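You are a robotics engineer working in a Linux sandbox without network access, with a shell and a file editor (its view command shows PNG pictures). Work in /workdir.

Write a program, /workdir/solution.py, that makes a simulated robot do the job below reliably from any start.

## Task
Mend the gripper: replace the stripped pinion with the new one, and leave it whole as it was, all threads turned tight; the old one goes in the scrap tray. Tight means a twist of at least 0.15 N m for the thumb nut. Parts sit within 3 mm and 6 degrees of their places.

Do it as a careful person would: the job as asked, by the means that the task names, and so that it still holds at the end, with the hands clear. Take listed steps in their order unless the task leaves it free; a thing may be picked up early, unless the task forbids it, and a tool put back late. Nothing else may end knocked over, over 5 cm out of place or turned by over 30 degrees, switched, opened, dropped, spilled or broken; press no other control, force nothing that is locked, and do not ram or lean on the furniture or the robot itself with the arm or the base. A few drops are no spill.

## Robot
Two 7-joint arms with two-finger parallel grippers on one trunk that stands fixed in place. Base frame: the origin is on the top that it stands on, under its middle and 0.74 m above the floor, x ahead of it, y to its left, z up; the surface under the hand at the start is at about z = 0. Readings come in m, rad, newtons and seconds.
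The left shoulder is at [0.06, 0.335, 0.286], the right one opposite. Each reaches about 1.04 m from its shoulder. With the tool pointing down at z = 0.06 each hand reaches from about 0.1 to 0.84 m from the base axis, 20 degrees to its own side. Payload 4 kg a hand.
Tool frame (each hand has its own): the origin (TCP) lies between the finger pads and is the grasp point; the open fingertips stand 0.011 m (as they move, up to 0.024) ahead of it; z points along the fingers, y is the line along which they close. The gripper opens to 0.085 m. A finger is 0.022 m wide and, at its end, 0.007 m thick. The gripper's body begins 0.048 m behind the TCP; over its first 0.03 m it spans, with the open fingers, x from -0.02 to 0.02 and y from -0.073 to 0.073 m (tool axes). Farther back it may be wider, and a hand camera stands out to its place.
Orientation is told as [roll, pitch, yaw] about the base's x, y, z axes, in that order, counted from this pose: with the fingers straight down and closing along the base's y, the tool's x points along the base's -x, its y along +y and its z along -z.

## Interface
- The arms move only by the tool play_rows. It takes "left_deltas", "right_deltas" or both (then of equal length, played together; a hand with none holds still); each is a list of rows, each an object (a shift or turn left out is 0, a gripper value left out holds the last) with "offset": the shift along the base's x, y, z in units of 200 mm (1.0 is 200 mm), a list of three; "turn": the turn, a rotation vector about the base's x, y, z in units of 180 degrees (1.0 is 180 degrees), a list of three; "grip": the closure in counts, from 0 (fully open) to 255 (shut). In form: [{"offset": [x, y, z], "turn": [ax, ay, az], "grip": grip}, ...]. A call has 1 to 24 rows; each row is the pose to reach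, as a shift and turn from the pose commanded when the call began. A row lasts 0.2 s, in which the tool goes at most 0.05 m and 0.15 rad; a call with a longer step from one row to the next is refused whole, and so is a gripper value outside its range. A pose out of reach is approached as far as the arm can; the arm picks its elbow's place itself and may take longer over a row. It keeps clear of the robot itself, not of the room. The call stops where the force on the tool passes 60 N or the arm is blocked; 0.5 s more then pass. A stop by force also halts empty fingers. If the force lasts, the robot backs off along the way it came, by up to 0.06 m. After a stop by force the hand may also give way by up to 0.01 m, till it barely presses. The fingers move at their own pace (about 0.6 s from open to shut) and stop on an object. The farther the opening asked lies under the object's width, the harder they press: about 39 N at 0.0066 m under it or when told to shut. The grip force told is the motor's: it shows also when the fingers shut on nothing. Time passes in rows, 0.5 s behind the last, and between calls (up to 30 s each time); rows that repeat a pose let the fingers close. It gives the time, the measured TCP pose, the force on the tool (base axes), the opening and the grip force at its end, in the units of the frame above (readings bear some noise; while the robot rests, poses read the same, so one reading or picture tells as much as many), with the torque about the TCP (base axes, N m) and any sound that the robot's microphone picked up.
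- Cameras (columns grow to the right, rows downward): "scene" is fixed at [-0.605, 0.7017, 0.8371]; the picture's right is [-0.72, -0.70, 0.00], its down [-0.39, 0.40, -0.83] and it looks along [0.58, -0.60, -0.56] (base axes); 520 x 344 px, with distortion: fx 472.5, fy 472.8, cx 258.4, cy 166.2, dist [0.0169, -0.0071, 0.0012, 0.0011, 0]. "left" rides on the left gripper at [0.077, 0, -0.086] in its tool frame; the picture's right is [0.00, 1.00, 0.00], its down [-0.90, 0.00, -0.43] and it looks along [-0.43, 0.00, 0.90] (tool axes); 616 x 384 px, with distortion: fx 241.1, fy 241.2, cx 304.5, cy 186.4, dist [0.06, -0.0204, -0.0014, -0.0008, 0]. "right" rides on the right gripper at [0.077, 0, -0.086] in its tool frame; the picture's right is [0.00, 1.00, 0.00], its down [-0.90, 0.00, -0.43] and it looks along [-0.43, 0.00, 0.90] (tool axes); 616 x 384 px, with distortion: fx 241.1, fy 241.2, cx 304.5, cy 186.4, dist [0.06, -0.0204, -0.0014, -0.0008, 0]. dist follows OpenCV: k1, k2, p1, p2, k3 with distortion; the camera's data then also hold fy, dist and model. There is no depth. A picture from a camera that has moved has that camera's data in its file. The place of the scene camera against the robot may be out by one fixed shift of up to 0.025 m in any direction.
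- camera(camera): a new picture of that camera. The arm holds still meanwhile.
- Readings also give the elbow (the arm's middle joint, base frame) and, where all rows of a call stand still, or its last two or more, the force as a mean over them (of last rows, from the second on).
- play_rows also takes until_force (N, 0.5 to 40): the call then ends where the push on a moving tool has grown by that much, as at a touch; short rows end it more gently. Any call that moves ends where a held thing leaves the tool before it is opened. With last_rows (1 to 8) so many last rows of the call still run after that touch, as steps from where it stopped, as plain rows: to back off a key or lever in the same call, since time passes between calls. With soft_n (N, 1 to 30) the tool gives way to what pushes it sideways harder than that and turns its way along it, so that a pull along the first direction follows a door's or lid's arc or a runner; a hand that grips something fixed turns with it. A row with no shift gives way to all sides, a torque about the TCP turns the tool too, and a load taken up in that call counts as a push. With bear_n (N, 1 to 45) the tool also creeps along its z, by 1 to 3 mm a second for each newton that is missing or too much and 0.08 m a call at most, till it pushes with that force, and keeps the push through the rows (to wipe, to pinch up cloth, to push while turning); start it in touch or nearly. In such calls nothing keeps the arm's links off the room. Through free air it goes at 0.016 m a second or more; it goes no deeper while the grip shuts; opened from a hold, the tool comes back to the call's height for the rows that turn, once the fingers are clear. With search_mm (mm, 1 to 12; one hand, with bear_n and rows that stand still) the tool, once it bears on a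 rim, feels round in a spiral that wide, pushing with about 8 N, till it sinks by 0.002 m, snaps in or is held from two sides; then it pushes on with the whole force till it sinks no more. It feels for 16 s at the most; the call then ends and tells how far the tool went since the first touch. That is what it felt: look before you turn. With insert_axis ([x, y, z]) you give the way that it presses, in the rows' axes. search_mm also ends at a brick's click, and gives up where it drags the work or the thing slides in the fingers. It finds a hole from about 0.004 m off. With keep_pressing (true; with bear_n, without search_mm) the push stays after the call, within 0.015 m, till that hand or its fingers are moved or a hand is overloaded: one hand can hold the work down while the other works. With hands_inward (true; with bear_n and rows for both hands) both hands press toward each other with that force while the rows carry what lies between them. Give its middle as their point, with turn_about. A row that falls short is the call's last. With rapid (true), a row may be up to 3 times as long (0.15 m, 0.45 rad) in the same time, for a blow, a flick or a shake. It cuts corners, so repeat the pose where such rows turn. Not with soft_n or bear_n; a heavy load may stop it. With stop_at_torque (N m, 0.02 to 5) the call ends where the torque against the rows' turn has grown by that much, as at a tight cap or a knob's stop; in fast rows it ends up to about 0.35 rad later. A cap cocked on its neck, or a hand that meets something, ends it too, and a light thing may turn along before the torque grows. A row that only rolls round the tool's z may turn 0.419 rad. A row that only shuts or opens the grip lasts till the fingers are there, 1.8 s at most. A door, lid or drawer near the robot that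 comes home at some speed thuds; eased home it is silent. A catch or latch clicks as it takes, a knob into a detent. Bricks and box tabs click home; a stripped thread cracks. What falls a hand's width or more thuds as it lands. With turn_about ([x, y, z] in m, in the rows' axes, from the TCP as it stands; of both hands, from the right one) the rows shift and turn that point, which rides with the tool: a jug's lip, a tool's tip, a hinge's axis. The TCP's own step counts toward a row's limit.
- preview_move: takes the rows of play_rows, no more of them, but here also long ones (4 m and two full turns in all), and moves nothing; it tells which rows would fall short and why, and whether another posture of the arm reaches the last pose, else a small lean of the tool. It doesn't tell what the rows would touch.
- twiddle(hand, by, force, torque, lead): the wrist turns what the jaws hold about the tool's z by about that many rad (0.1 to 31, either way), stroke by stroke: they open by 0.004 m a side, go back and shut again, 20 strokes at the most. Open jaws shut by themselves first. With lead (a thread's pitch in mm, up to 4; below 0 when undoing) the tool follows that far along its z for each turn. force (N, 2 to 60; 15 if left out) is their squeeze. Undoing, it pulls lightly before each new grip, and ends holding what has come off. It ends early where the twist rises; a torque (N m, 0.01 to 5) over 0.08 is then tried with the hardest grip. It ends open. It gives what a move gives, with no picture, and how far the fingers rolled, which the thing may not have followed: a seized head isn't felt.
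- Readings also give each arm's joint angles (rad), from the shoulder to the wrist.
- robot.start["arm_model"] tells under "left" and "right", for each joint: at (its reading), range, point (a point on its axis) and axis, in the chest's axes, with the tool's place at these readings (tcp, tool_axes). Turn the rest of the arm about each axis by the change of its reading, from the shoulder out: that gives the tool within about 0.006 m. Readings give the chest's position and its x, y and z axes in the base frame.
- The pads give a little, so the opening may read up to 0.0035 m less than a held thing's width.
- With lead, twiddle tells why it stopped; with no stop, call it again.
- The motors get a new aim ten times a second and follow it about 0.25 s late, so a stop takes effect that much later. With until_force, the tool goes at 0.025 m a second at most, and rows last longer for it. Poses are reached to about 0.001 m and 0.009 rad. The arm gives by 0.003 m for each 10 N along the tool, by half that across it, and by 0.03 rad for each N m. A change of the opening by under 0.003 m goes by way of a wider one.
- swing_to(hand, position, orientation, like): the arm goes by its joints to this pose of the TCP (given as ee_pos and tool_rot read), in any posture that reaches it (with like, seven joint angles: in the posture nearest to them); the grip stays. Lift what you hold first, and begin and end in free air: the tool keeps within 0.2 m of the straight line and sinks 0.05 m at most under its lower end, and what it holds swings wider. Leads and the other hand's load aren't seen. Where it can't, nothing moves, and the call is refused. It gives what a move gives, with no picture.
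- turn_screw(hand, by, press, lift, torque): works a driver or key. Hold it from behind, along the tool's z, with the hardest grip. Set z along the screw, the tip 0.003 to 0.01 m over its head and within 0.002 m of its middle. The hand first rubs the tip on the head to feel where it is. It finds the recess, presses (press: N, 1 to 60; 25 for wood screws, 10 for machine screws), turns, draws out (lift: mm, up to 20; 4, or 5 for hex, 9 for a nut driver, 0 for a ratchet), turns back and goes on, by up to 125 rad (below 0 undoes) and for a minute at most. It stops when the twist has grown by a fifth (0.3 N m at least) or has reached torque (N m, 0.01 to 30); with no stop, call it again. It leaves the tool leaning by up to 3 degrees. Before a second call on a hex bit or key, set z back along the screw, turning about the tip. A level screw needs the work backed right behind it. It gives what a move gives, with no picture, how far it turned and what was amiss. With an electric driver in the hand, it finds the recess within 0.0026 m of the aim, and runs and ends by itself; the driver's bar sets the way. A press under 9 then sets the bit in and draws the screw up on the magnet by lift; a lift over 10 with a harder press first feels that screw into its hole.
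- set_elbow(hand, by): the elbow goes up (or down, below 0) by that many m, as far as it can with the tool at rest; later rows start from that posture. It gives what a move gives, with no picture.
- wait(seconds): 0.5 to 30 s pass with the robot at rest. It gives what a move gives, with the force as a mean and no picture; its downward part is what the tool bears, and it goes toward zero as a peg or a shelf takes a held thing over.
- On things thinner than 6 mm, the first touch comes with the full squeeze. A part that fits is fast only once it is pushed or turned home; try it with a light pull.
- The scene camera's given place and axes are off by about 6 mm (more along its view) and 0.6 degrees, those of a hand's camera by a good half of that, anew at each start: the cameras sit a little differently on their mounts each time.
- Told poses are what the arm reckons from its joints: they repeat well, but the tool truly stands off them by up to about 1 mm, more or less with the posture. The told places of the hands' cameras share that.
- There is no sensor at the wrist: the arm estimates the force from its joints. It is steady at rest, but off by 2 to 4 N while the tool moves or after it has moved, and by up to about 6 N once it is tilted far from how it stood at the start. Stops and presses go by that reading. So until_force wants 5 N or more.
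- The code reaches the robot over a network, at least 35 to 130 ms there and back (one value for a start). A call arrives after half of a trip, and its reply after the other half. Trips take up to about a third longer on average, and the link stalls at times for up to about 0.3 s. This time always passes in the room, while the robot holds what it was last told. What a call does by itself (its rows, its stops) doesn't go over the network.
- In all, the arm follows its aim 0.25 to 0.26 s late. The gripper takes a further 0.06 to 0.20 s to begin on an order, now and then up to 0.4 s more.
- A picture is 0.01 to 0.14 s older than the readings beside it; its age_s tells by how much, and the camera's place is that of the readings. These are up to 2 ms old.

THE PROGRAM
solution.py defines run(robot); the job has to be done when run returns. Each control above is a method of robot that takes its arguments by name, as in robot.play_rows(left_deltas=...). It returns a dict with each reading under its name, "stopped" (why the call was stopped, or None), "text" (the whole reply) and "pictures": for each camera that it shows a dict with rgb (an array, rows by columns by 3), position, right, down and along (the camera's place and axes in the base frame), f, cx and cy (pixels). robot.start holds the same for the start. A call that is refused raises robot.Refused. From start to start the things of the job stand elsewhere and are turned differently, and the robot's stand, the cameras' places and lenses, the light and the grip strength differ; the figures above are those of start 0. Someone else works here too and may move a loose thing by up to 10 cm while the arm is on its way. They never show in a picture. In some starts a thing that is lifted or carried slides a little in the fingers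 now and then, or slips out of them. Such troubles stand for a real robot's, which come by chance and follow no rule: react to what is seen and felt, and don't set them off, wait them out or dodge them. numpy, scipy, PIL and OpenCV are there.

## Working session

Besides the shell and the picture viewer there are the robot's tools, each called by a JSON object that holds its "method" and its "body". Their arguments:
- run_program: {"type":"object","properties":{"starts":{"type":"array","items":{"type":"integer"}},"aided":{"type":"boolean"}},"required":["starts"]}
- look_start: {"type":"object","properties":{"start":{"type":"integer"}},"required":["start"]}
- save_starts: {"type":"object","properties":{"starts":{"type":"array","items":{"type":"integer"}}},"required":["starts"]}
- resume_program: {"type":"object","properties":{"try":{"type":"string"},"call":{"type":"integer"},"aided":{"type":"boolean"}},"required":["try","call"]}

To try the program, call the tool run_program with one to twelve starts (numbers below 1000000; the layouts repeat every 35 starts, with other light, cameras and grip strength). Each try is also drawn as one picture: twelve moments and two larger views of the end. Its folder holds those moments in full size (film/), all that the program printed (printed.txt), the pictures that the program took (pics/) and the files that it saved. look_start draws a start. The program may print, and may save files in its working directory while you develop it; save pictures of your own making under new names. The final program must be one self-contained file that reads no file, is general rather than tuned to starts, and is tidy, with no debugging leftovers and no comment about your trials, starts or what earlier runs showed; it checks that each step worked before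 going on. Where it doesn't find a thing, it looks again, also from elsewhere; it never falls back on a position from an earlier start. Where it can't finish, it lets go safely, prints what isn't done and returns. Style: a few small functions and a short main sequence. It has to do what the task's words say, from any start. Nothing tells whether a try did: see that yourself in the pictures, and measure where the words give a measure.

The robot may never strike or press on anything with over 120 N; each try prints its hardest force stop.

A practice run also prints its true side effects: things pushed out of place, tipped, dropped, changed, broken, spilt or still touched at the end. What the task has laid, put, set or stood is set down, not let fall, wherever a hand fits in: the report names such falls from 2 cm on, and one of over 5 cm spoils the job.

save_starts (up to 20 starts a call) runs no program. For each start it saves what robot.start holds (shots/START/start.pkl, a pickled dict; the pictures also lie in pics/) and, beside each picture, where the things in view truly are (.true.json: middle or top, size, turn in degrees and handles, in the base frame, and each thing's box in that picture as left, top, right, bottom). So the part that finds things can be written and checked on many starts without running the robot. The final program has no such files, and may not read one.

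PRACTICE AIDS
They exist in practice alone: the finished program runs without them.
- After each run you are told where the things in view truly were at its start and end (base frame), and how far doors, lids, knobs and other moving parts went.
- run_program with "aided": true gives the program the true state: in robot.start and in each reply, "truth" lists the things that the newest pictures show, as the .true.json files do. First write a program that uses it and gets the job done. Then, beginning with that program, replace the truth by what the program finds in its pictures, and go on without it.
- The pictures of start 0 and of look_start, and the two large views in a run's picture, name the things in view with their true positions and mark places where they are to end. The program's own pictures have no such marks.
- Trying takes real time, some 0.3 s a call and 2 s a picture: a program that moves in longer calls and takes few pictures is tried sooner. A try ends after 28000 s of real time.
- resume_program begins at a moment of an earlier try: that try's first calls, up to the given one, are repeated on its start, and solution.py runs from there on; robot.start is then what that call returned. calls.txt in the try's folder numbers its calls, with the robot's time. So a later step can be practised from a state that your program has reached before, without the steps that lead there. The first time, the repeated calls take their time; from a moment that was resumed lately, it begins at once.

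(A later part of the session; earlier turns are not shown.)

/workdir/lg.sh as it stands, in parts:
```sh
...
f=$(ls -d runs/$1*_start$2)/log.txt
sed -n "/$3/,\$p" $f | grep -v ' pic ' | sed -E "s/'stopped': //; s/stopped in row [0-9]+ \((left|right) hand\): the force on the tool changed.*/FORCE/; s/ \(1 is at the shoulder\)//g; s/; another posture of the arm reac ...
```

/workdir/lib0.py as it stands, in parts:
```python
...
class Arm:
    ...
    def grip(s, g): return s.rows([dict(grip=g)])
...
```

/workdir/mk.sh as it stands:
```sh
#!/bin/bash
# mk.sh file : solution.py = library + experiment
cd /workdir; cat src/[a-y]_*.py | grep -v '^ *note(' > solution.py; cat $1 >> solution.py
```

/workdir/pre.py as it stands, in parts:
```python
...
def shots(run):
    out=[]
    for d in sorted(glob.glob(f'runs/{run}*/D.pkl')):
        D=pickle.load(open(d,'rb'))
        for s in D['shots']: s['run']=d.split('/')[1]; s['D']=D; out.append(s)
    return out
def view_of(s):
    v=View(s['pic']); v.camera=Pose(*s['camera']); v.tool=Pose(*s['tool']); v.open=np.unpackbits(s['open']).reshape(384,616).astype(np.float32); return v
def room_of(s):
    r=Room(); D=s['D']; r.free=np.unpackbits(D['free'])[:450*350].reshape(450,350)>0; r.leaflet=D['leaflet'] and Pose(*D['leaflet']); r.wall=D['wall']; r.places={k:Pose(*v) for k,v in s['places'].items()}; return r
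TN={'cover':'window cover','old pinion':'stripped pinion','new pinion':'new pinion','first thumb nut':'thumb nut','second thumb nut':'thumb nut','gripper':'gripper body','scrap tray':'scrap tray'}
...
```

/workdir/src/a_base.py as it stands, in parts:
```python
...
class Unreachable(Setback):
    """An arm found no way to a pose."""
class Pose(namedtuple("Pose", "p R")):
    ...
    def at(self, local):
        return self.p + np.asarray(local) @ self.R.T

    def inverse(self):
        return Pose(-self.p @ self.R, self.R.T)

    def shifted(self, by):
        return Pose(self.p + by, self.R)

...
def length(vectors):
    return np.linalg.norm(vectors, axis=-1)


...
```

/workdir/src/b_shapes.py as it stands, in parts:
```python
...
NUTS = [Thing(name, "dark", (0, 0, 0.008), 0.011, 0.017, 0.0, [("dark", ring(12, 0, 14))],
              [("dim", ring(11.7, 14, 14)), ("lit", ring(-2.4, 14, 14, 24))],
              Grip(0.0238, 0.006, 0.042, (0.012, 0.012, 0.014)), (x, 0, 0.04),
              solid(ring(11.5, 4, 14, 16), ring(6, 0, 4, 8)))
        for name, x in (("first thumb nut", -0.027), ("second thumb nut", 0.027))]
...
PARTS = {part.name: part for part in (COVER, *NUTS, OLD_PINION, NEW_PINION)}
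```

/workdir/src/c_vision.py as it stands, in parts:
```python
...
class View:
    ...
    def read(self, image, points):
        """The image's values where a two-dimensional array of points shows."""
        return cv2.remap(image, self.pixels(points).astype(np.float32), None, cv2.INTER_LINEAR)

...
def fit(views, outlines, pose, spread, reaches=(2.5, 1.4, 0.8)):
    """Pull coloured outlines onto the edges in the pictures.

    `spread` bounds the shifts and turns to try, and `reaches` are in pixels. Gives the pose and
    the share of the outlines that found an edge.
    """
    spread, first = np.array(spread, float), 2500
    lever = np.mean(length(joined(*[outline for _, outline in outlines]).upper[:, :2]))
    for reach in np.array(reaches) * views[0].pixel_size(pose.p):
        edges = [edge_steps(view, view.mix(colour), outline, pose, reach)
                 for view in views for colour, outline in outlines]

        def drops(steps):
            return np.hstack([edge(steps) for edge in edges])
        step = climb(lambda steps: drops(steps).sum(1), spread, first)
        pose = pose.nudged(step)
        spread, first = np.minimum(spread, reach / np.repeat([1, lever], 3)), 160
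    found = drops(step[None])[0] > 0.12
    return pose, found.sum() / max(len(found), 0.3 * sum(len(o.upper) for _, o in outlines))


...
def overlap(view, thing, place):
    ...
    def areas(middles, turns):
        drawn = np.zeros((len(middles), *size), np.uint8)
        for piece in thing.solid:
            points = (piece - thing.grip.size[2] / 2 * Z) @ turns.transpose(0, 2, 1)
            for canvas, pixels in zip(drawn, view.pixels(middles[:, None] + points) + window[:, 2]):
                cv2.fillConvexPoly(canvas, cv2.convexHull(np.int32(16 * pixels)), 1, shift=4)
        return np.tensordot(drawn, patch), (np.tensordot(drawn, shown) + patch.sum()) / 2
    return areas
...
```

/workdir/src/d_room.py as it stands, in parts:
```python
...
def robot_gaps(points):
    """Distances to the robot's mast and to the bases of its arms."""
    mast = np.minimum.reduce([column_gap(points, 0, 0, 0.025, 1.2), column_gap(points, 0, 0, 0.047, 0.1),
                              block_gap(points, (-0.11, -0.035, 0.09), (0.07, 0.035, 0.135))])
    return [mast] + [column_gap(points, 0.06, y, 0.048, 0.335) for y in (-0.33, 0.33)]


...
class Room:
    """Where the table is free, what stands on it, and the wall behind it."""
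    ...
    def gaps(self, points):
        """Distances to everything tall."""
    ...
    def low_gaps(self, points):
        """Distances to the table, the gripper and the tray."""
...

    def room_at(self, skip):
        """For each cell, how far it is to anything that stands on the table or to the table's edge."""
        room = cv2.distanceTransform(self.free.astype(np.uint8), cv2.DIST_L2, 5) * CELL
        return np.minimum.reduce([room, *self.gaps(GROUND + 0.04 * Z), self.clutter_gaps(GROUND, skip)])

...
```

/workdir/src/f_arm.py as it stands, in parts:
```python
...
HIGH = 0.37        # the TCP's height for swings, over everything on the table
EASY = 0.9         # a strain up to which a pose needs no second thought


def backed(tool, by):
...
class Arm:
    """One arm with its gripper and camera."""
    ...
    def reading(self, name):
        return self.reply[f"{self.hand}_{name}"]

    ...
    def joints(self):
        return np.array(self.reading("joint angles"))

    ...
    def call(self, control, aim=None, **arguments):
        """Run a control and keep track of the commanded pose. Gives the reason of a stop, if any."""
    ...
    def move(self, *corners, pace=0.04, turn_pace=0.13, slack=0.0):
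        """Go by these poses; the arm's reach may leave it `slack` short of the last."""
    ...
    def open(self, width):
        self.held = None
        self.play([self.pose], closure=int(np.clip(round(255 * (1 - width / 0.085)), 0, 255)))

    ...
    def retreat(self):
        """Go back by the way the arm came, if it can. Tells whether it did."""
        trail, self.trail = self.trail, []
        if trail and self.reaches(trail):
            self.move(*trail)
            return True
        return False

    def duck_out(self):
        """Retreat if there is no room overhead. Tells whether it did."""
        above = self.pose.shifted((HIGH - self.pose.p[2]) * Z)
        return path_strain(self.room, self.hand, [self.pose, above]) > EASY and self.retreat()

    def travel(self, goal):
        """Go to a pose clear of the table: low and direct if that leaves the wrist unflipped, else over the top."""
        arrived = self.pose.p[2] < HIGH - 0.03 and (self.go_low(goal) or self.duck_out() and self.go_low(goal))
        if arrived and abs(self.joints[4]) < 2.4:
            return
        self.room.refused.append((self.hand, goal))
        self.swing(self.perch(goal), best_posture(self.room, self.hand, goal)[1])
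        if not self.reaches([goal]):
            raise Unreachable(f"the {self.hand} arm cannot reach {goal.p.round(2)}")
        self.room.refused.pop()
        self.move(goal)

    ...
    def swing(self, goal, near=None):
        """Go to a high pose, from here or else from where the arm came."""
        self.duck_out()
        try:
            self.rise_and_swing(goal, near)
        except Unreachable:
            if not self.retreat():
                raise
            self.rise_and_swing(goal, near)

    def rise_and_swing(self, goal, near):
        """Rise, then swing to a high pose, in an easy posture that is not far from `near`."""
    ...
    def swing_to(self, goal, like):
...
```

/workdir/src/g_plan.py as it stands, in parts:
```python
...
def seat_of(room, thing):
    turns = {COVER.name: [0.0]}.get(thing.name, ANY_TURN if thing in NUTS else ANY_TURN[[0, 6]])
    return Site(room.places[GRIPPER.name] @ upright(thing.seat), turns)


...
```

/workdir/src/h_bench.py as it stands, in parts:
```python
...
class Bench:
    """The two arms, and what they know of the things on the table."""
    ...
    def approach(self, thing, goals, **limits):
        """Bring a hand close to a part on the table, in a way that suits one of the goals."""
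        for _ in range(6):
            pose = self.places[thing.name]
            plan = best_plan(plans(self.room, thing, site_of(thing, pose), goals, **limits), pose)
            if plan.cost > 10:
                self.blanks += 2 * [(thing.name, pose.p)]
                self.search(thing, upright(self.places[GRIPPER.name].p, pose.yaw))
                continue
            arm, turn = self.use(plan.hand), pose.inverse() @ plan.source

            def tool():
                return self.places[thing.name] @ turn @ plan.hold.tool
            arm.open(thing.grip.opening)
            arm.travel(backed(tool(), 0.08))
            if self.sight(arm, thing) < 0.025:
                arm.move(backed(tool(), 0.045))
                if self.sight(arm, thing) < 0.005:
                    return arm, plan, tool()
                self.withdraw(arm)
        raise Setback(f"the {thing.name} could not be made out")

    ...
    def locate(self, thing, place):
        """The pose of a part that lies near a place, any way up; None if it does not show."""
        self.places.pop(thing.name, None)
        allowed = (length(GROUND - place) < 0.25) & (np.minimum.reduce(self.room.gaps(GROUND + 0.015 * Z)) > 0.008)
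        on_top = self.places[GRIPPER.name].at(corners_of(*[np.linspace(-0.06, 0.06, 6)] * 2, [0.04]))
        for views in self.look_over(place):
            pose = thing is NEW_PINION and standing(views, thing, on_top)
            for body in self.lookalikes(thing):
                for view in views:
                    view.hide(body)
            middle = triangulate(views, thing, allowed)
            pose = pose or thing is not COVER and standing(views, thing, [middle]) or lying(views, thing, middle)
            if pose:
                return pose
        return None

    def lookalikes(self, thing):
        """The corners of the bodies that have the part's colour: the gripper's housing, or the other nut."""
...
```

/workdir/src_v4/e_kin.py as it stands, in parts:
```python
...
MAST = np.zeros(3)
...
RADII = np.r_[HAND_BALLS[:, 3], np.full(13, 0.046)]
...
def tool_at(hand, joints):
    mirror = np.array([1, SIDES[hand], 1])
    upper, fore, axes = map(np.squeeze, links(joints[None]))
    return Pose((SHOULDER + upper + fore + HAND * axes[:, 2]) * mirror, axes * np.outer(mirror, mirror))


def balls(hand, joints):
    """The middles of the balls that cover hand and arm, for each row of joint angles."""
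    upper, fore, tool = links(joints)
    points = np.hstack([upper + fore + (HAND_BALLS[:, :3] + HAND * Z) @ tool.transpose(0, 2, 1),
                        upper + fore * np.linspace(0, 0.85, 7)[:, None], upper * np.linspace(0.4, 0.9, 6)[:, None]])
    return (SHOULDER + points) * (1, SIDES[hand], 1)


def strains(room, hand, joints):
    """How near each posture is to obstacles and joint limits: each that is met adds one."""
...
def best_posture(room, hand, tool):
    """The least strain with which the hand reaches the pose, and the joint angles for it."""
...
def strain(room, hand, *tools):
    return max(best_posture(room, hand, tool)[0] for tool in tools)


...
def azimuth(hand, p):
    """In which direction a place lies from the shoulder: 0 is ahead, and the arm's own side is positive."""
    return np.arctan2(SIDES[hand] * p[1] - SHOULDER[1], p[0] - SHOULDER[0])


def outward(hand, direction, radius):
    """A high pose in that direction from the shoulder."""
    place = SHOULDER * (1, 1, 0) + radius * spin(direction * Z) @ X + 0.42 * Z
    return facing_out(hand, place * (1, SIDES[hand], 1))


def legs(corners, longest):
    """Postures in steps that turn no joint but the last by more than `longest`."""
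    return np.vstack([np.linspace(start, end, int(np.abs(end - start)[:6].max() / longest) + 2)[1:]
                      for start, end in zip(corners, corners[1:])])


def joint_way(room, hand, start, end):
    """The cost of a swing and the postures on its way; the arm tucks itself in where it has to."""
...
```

```bash
cd /workdir && f() { grep -v -E ' pic ' | sed -E "s/'stopped': //; s/stopped in row [0-9]+ \((left|right) hand\): the force on the tool changed.*/FORCE/; s/ F\[.*Mz[-0-9.]+//; s/play_ //; s/ \(1 is at the shoulder\)//; s/; another posture.*/ AP/" | cut -c1-190; }; sed -n '/rescue left tilt -0.25 w 0.0456 x 0.038 lean 0.49/,$p' runs/037_start22/log.txt | f | head -40; echo; grep -B8 -m1 'SETBACK the first thumb nut slipped' runs/037_start25/log.txt | f; grep -B8 -m1 'SETBACK something' runs/037_start25/log.txt | f;
```

```text
     rescue left tilt -0.25 w 0.0456 x 0.038 lean 0.49 snag 0.0016
  #644 t1059.2 l  p[0.0999, -0.1529, 0.1249] r[-0.002, 0.002, 2.81] w0.054 g0 q [-0.1  0.9 -1. ] e0.63 
  preview short ["row 3 (row 3: the arm would meet the robot's body; short by 0.002 m and 0.122 rad AP
  preview short ["row 3 (row 3: the arm would meet the robot's body; short by 0.013 m and 0.209 rad AP
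  preview short ["row 3 (row 3: the arm would meet the robot's body; short by 0.021 m and 0.209 rad AP
  preview short ["row 3 (row 3: the arm would meet the robot's body; short by 0.017 m and 0.122 rad AP
  preview short ["row 3 (row 3: the arm would meet the robot's body; short by 0.027 m and 0.175 rad AP
  preview short ["row 3 (row 3: the arm would meet the robot's body; short by 0.035 m and 0.279 rad AP
  #651 t1062.2 l  p[0.0998, -0.1526, 0.3705] r[0.0, 0.003, 2.81] w0.054 g0 q [-0.1  1.6 -1.1] e0.67 
  #652 t1066.2 swing l  p[0.0727, 0.1854, 0.4203] r[0.002, 0.0, 1.653] w0.054 g0 q [-0.   1.8  0. ] e0.67 
  #653 t1071.1 swing l  p[-0.0552, 0.0705, 0.5189] r[0.473, 0.209, -3.052] w0.054 g0 q [-0.3  1.7 -1.4] e0.62 
  #654 t1076.0 swing l  p[-0.0944, -0.1824, 0.3705] r[0.431, -0.239, -1.749] w0.054 g0 q [-0.7  1.6 -2.8] e0.53 
  #656 t1079.3 l  p[0.0757, -0.182, 0.1374] r[0.431, -0.241, -1.749] w0.054 g0 q [-1.4  1.5 -2.1] e0.29 
  #657 t1080.3 l  p[0.0754, -0.1818, 0.0865] r[0.431, -0.239, -1.749] w0.054 g0 q [-1.5  1.4 -2.1] e0.26 
  #658 t1082.1 l {'until_force': 6} p[0.087, -0.1907, 0.0603] r[0.431, -0.239, -1.749] w0.054 g0 q [-1.6  1.4 -2.1] e0.24 
  #659 t1083.6 l  p[0.0862, -0.1908, 0.0608] r[0.429, -0.241, -1.75] w0.046 g36 q [-1.6  1.4 -2.1] e0.24 
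  #660 t1085.7 l  p[0.0869, -0.1904, 0.1172] r[0.429, -0.239, -1.749] w0.046 g36 q [-1.5  1.5 -2.1] e0.28 
  preview short ["row 1, 2, 3 (row 1: the arm would meet the robot's body; short by 0.054 m and 0.803 rad AP
  preview short ["row 1, 2, 3 (row 1: the arm would meet the robot's body; short by 0.052 m and 2.182 rad AP
  preview short ["row 1, 2, 3 (row 1: the arm would meet the robot's body; short by 0.018 m and 0.227 rad AP
  preview short ["row 1, 2, 3 (row 1: the arm would meet the robot's body; short by 0.094 m and 0.785 rad AP
  preview short ["row 1, 2, 3 (row 1: the arm would meet the robot's body; short by 0.092 m and 2.164 rad AP
  preview short ["row 1, 2, 3 (row 1: the arm would meet the robot's body; short by 0.023 m and 0.89 rad AP
  #667 t1090.1 l  p[-0.083, -0.1899, 0.3701] r[0.429, -0.241, -1.75] w0.046 g35 q [-1.1  1.8 -2.6] e0.45 
  REFUSED swing_to it found no way there; nothing moved
==== SETBACK swing_to was refused: it found no way there; nothing moved t=1090.1 cpu=79 fitter=left
  RESULT False
  #668 t1091.0 l  p[-0.083, -0.1902, 0.3696] r[0.429, -0.239, -1.751] w0.046 g36 q [-1.1  1.8 -2.6] e0.45 
  REFUSED swing_to it found no way there; nothing moved
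==== SETBACK swing_to was refused: it found no way there; nothing moved t=1091.0 cpu=81 fitter=left
end 1091.0 cpu 80.502904048

  #355 t584.0 r  p[0.1462, 0.132, 0.1244] r[0.0, 0.002, -0.073] w0.0319 g0 q [0.3 0.9 1.4] e0.63 
  #357 t587.0 r  p[0.1469, 0.1319, 0.1382] r[-0.004, 0.002, -1.578] w0.0319 g0 q [0.  0.9 0.1] e0.64 
  #358 t588.0 r  p[0.1463, 0.132, 0.0883] r[-0.004, 0.002, -1.574] w0.0319 g0 q [0.1 0.8 0.1] e0.62 
  #359 t590.1 r {'until_force': 6} p[0.1461, 0.1316, 0.0631] r[-0.002, 0.0, -1.574] w0.0319 g0 q [0.1 0.7 0.1] e0.61 {"FORCE
  #360 t590.9 r  p[0.1465, 0.1317, 0.0642] r[-0.004, 0.002, -1.574] w0.0319 g0 q [0.1 0.7 0.1] e0.61 
  #361 t591.9 r  p[0.1468, 0.1319, 0.0646] r[-0.004, -0.002, -1.569] w0.0232 g39 q [0.1 0.7 0.1] e0.61 
  #362 t594.1 r  p[0.1458, 0.1319, 0.1246] r[-0.002, -0.002, -1.569] w0.0232 g38 q [0.1 0.9 0.1] e0.64 
  #364 t597.0 r  p[0.2173, 0.1995, 0.1004] r[0.002, -0.002, -1.878] w0.0 g31 q [ 0.  1. -0.] e0.59 {'stopped in row 4 (right hand): the held thing left the tool; the commanded pose is now th
==== SETBACK the first thumb nut slipped out of the fingers t=597.0 cpu=48 fitter=right
  #473 t814.7 r  p[0.1679, 0.0793, 0.0842] r[0.0, 0.0, -1.829] w0.0515 g0 q [ 0.1  0.7 -0.1] e0.64 
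  #474 t816.7 r {'until_force': 6} p[0.1691, 0.0793, 0.0544] r[0.0, 0.0, -1.829] w0.0521 g1 q [ 0.1  0.6 -0.1] e0.63 
  #475 t818.3 r  p[0.1684, 0.0795, 0.0557] r[0.004, 0.002, -1.829] w0.0456 g38 q [ 0.1  0.6 -0.1] e0.63 
  #476 t819.9 r  p[0.1684, 0.0792, 0.0829] r[0.004, 0.002, -1.829] w0.0456 g38 q [ 0.1  0.7 -0.1] e0.64 
  #478 t823.0 r  p[0.188, 0.2359, 0.0828] r[0.001, 0.002, -1.836] w0.0456 g39 q [ 0.1  1.  -0.1] e0.56 
  #479 t823.8 r  p[0.1883, 0.2362, 0.0541] r[-0.001, 0.003, -1.838] w0.0456 g39 q [ 0.1  0.9 -0.1] e0.55 
  #480 t825.5 r {'until_force': 6} p[0.1881, 0.2363, 0.0383] r[-0.001, 0.002, -1.838] w0.0456 g39 q [ 0.1  0.9 -0.1] e0.54 {"FORCE
==== SETBACK something is in the way of the cover t=825.5 cpu=51 fitter=right
```

```bash
cd /workdir && grep -n -E '^ *(65[1-4]|66[5-9]|670)\b' runs/037_start22/calls.txt | cut -c1-330; cat > x6.py <<'E'

def run(robot):
    room = Room(); arm = Arm(robot, 'left', room)
    print(arm.pose.p, arm.joints, azimuth('left', arm.pose.p), azimuth('left', MAST))
    start = arm.joints
    first = best_posture(room, 'left', outward('left', azimuth('left', arm.pose.p), 0.15))[1]
    end = best_posture(room, 'left', outward('left', -1.2, 0.4))[1]
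    print('first', first.round(2), 'way', joint_way(room, 'left', start, end))
    for name, way in ('direct', [start, end]), ('tuck', [start, first]):
        for longest in 1.2, 0.6:
            via = legs(way, longest)[0]; goal = tool_at('left', via)
            try:
                arm.swing_to(goal, via); print(name, longest, 'ok', goal.p.round(2), via.round(2)); return
            except Setback as e: print(name, longest, goal.p.round(2), via.round(2), e)
E
./mk.sh x6.py
```

```text
651:651 1062.2 s play_rows
652:652 1066.2 s swing_to
653:653 1071.1 s swing_to
654:654 1076.0 s swing_to
665:665 1087.3 s preview_move
666:666 1087.3 s preview_move
667:667 1090.1 s play_rows
668:668 1091.0 s play_rows
```

{"method": "resume_program", "body": {"try": "037_start22", "call": 667}}

```text
start 22: the program ran to its end; ended at 1090 s after 4 calls; force stops 0; side effects: gr cover is still touched; picture: runs/038_start22/film.png
truly, at the start (base frame, m): gripper body middle [0.132, -0.148, 0.025], turned -99.0 degrees; short rack finger middle [0.069, -0.157, 0.025], turned -99.0 degrees; long rack finger middle [0.094, -0.122, 0.025], turned -99.0 degrees; new pinion middle [0.279, -0.244, 0.012], turned 178.0 degrees; window cover middle [0.126, -0.147, 0.036], turned -99.0 degrees; thumb nut middle [0.13, -0.12, 0.047], turned -99.0 degrees; thumb nut middle [0.121, -0.173, 0.047], turned -99.0 degrees; stripped pinion middle [0.126, -0.147, 0.032], turned -99.0 degrees; scrap tray top [0.22, 0.179, 0.004], turned -82.0 degrees; leaflet middle [0.437, -0.094, 0.133], turned -82.0 degrees; hex key set middle [0.504, -0.64, 0.014], turned 115.0 degrees
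truly, at the end (base frame, m): gripper body middle [0.133, -0.148, 0.025], turned -96.0 degrees; short rack finger middle [0.071, -0.161, 0.025], turned -95.0 degrees; long rack finger middle [0.094, -0.124, 0.025], turned -96.0 degrees; new pinion middle [0.279, -0.244, 0.012], turned 178.0 degrees; window cover middle [-0.072, -0.153, 0.351], turned -94.0 degrees; thumb nut middle [0.215, -0.018, 0.007], turned 110.0 degrees; thumb nut middle [0.204, -0.228, 0.007], turned 172.0 degrees; stripped pinion middle [0.126, -0.147, 0.032], turned -97.0 degrees; scrap tray top [0.22, 0.179, 0.004], turned -82.0 degrees
[-0.083  -0.1901  0.3702] [-0.555 -1.164 -0.965  1.143 -1.11   1.838 -2.562] -1.8366777131209413 -1.748021711744616
first [ 1.84 -0.39  0.    1.79  0.    1.74  0.  ] way (np.float64(0.5149113271180292), array([[ 6.35916402e-01, -7.76509808e-01, -4.82500000e-01,
         1.46484575e+00, -5.55000000e-01,  1.79096039e+00,
        -1.28100000e+00],
       [ 1.82683280e+00, -3.89019616e-01,  0.00000000e+00,
         1.78669149e+00,  0.00000000e+00,  1.74392078e+00,
         4.99728353e-17],
       [ 1.20000000e+00, -3.89019616e-01,  0.00000000e+00,
         1.78669149e+00,  0.00000000e+00,  1.74392078e+00,
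        -2.86428086e-17],
       [ 1.20000000e+00,  2.09025672e-01,  0.00000000e+00,
         1.26023031e+00,  0.00000000e+00,  1.67233668e+00,
        -1.28185712e-17]]))
direct 1.2 [0.03 0.03 0.63] [ 0.32 -0.48 -0.48  1.2  -0.56  1.76 -1.28] swing_to was refused: it found no way there; nothing moved
direct 0.6 [-0.05 -0.01  0.6 ] [ 0.03 -0.71 -0.64  1.18 -0.74  1.78 -1.71] swing_to was refused: it found no way there; nothing moved
tuck 1.2 [-0.11  0.13  0.54] [ 0.64 -0.78 -0.48  1.46 -0.56  1.79 -1.28] swing_to was refused: it found no way there; nothing moved
tuck 0.6 [-0.16 -0.01  0.5 ] [ 0.04 -0.97 -0.72  1.3  -0.83  1.81 -1.92] swing_to was refused: it found no way there; nothing moved
```

```bash
cd /workdir && cat > x6.py <<'E'

def run(robot):
    room = Room(); arm = Arm(robot, 'left', room)
    end = best_posture(room, 'left', outward('left', -1.2, 0.4))[1]
    def state():
        pts = balls('left', arm.joints[None])
        print(arm.pose.p.round(3), arm.joints, 'elbow', arm.reading('elbow'), [round((g - RADII).min(), 3) for g in robot_gaps(pts)], 'strain', strains(room, 'left', arm.joints[None]).round(2), 'best', best_posture(room, 'left', arm.pose)[0].round(2))
    def go():
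        state()
        via = joint_way(room, 'left', arm.joints, end)[1][0]
        try: arm.swing_to(tool_at('left', via), via); print('ok'); return True
        except Setback as e: print(e)
    if go(): return
    print(arm.call('set_elbow', hand='left', by=0.1))
    if go(): return
    arm.move(arm.pose.shifted(0.06 * Z), slack=1)
    if go(): return
    arm.move(arm.pose.shifted(-0.06 * X), slack=1)
    if go(): return
E
./mk.sh x6.py
```

```text
(no output)
```

{"method": "resume_program", "body": {"try": "037_start22", "call": 667}}

```text
start 22: the program ran to its end; ended at 1099 s after 5 calls; force stops 0; side effects: gr cover is still touched; picture: runs/039_start22/film.png
truly, at the start (base frame, m): gripper body middle [0.132, -0.148, 0.025], turned -99.0 degrees; short rack finger middle [0.069, -0.157, 0.025], turned -99.0 degrees; long rack finger middle [0.094, -0.122, 0.025], turned -99.0 degrees; new pinion middle [0.279, -0.244, 0.012], turned 178.0 degrees; window cover middle [0.126, -0.147, 0.036], turned -99.0 degrees; thumb nut middle [0.13, -0.12, 0.047], turned -99.0 degrees; thumb nut middle [0.121, -0.173, 0.047], turned -99.0 degrees; stripped pinion middle [0.126, -0.147, 0.032], turned -99.0 degrees; scrap tray top [0.22, 0.179, 0.004], turned -82.0 degrees; leaflet middle [0.437, -0.094, 0.133], turned -82.0 degrees; hex key set middle [0.504, -0.64, 0.014], turned 115.0 degrees
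truly, at the end (base frame, m): gripper body middle [0.133, -0.148, 0.025], turned -96.0 degrees; short rack finger middle [0.071, -0.161, 0.025], turned -95.0 degrees; long rack finger middle [0.094, -0.124, 0.025], turned -96.0 degrees; new pinion middle [0.279, -0.244, 0.012], turned 178.0 degrees; window cover middle [-0.038, 0.075, 0.543], turned -175.0 degrees; thumb nut middle [0.215, -0.018, 0.007], turned 110.0 degrees; thumb nut middle [0.204, -0.228, 0.007], turned 172.0 degrees; stripped pinion middle [0.126, -0.147, 0.032], turned -97.0 degrees; scrap tray top [0.22, 0.179, 0.004], turned -82.0 degrees
[-0.083 -0.19   0.37 ] [-0.555 -1.164 -0.965  1.143 -1.11   1.838 -2.562] elbow [-0.2751, 0.1318, 0.4471] [np.float64(0.078), np.float64(0.122), np.float64(0.059)] strain [0.2] best 0.31
swing_to was refused: it found no way there; nothing moved

[-0.083 -0.191  0.37 ] [-0.459 -0.883 -1.497  1.134 -0.623  1.532 -2.813] elbow [-0.2401, 0.1941, 0.5479] [np.float64(0.077), np.float64(0.115), np.float64(0.053)] strain [0.17] best 0.31
swing_to was refused: it found no way there; nothing moved
[-0.083 -0.19   0.43 ] [-0.534 -0.815 -1.508  0.934 -0.59   1.686 -2.841] elbow [-0.2129, 0.1818, 0.5702] [np.float64(0.074), np.float64(0.141), np.float64(0.052)] strain [0.24] best 0.39
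ok
```

```bash
cd /workdir && python3 - <<'E'
def sub(f,a,b,n=1):
    s=open(f).read(); assert s.count(a)>=1,(f,a); open(f,'w').write(s.replace(a,b,n))
sub('src/f_arm.py','''        """Go to a high pose, from here or else from where the arm came."""
        self.duck_out()
        try:
            self.rise_and_swing(goal, near)
        except Unreachable:
            if not self.retreat():
                raise
            self.rise_and_swing(goal, near)
''','''        """Go to a high pose: from here, else from where the arm came, else from higher up."""
        self.duck_out()
        for _ in range(3):
            with suppress(Unreachable):
                return self.rise_and_swing(goal, near)
            if not self.retreat() and self.pose.p[2] < HIGH + 0.1:
                self.move(self.pose.shifted(0.06 * Z), slack=0.07)
        self.rise_and_swing(goal, near)
''')
sub('src/f_arm.py','''        arrived = self.pose''','''        if strain(self.room, self.hand, goal) > HOPELESS:
            raise Unreachable(f"the {self.hand} arm has no room at {goal.p.round(2)}")
        arrived = self.pose''')
sub('src/f_arm.py','''second thought
''','''second thought
HOPELESS = 10      # a strain from which a pose is not even tried
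''')
sub('src/h_bench.py','plan.cost > 10','plan.cost > HOPELESS')
sub('src/c_vision.py','0.3 * sum(len(o.upper) for _, o in outlines))','0.3 * len(views) * sum(len(o.upper) for _, o in outlines))')
sub('src/c_vision.py','''        return np.tensordot(drawn, patch), (np.tensordot(drawn, shown) + patch.sum()) / 2''','''        area = np.maximum(np.tensordot(drawn, shown), 0.7 * drawn.sum((1, 2)))
        return np.tensordot(drawn, patch), (area + patch.sum()) / 2''')
sub('src/h_bench.py','''            if pose:
                return pose
        return None

    def lookalikes''','''            if pose and self.room.bears(thing, pose):
                return pose
        return None

    def lookalikes''')
sub('src/d_room.py','''    def room_at(''','''    def bears(self, thing, pose):
        """Whether a part at this pose would rest on the table, on the gripper or in the tray."""
        points = pose.at(np.vstack(thing.solid))
        return points[:, 2].min() > -0.012 and np.min(self.low_gaps(points)) < 0.008 and np.min(self.gaps(points)) > 0

    def room_at(''')
E
cat > t.py <<'E'
from pre import *
import pre; pre.note=lambda *a: None
from multiprocessing import Pool
S=shots('037')
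def one(i):
    s=S[i]; L=s['locate']
    run=[x for x in S if x['run']==s['run']]
    xs=run[L['first']:[id(x) for x in run].index(id(s))+1]
    th=PARTS[L['name']]; room=room_of(s)
    b=Bench.__new__(Bench); b.room=room; b.places=room.places; b.fitted=L['fitted']
    b.look_over=lambda place: ([view_of(x) for x in xs[k:k+3]] for k in range(0,len(xs),3))
    P=b.locate(th,L['place'])
    ts=[t for x in xs for t in x['truth'] if t['name']==TN[th.name] and 'centre' in t and (th not in NUTS or length(np.array(t['centre'])-seat_of(room,NUTS[1]).pose.p)>.012)]
    g=room.places['gripper'].inverse()
    if not ts: return f"{i} {th.name[:5]} unseen {P and g.at(P.p)}"
    t=min(ts,key=lambda t:length(np.array(t['centre'])-(P.p if P else L['place']))); c=np.array(t['centre'])
    e=P and P.at((0,0,th.grip.size[2]/2))-c
    if P is None or length(e)>.008: return f"{i} {s['run'][9:]} {th.name[:5]} T{t['tilt']} {(g.at(c)*1000).round()} off {length((c-L['place'])[:2]):.2f} -> {P and ((e*1000).round(), np.degrees(P.tilt).round())}"
idx=[i for i,s in enumerate(S) if s.get('locate')]
with Pool(2) as p: R=[r for r in p.map(one,idx) if r]
print(len(idx)); print('\n'.join(R))
E
OMP_NUM_THREADS=1 python3 t.py
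```

```text
187
14 14 first T180 [  5. -95.   7.] off 0.16 -> None
148 14 new p T49 [11.  1. 40.] off 0.08 -> None
151 14 new p T49 [11.  1. 40.] off 0.14 -> None
154 14 new p T49 [11.  1. 40.] off 0.11 -> (array([  0., -10.,   1.]), np.float64(0.0))
157 14 new p T49 [11.  1. 40.] off 0.01 -> None
160 14 new p T49 [11.  1. 40.] off 0.11 -> None
335 25 cover T33 [-8. 13. 47.] off 0.07 -> (array([ -0.,  -3., -19.]), np.float64(37.0))
391 25 new p T66 [-4.  6. 42.] off 0.08 -> None
397 25 new p T66 [-4.  6. 42.] off 0.15 -> None
414 25 new p T66 [-4.  6. 42.] off 0.07 -> None
417 25 new p T66 [-4.  6. 42.] off 0.22 -> None
420 25 new p T66 [-4.  6. 42.] off 0.27 -> None
423 25 new p T66 [-4.  6. 42.] off 0.22 -> (array([-32.,  17.,  12.]), np.float64(0.0))
426 25 new p T66 [-4.  6. 42.] off 0.04 -> (array([109.,  23., -28.]), np.float64(0.0))
429 25 new p T66 [-4.  6. 42.] off 0.11 -> None
453 3 first T90 [-280.   72.   12.] off 0.24 -> None
456 3 first T90 [-280.   72.   12.] off 0.30 -> (array([43.,  2., -2.]), np.float64(115.0))
569 3 new p T46 [ 9.  1. 41.] off 0.06 -> (array([-3., -8., -1.]), np.float64(0.0))
572 3 new p T46 [ 9.  1. 41.] off 0.01 -> None
575 3 new p T46 [ 9.  1. 41.] off 0.24 -> None
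576 3 new p T46 [ 9.  1. 41.] off 0.33 -> None
577 3 new p T46 [ 9.  1. 41.] off 0.54 -> None
580 3 new p T46 [ 9.  1. 41.] off 0.74 -> None
586 3 new p T46 [ 9.  1. 41.] off 0.75 -> None
601 3 new p T46 [ 9.  1. 41.] off 0.53 -> None
641 32 first T90 [-110.  -76.   12.] off 0.14 -> None
653 32 first T180 [  -6. -133.    7.] off 0.10 -> (array([-5., -0., -8.]), np.float64(53.0))
685 32 cover T28 [ -9. -20.  44.] off 0.08 -> (array([ -2.,   6., -11.]), np.float64(30.0))
744 32 new p T70 [-8. 12. 41.] off 0.05 -> None
```

```bash
cd /workdir && cp -r src src_v5 && ./build.sh && wc -l solution.py src/*.py && cat build.sh && ls runs | tail -5
```

```text
1807 solution.py
  1807 solution.py
    89 src/a_base.py
   102 src/b_shapes.py
   274 src/c_vision.py
   124 src/d_room.py
   153 src/e_kin.py
   250 src/f_arm.py
   192 src/g_plan.py
   266 src/h_bench.py
   268 src/i_job.py
    89 src/z_debug.py
  3614 total
#!/bin/bash
cd /workdir
if [ "$1" = final ]; then cat src/[a-y]_*.py | grep -v '^ *note(' > solution.py; else cat src/[a-z]_*.py > solution.py; fi
python3 -m py_compile solution.py && python3 -m pyflakes solution.py 2>/dev/null; wc -l solution.py
037_start3
037_start32
037_start7
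038_start22
039_start22
```

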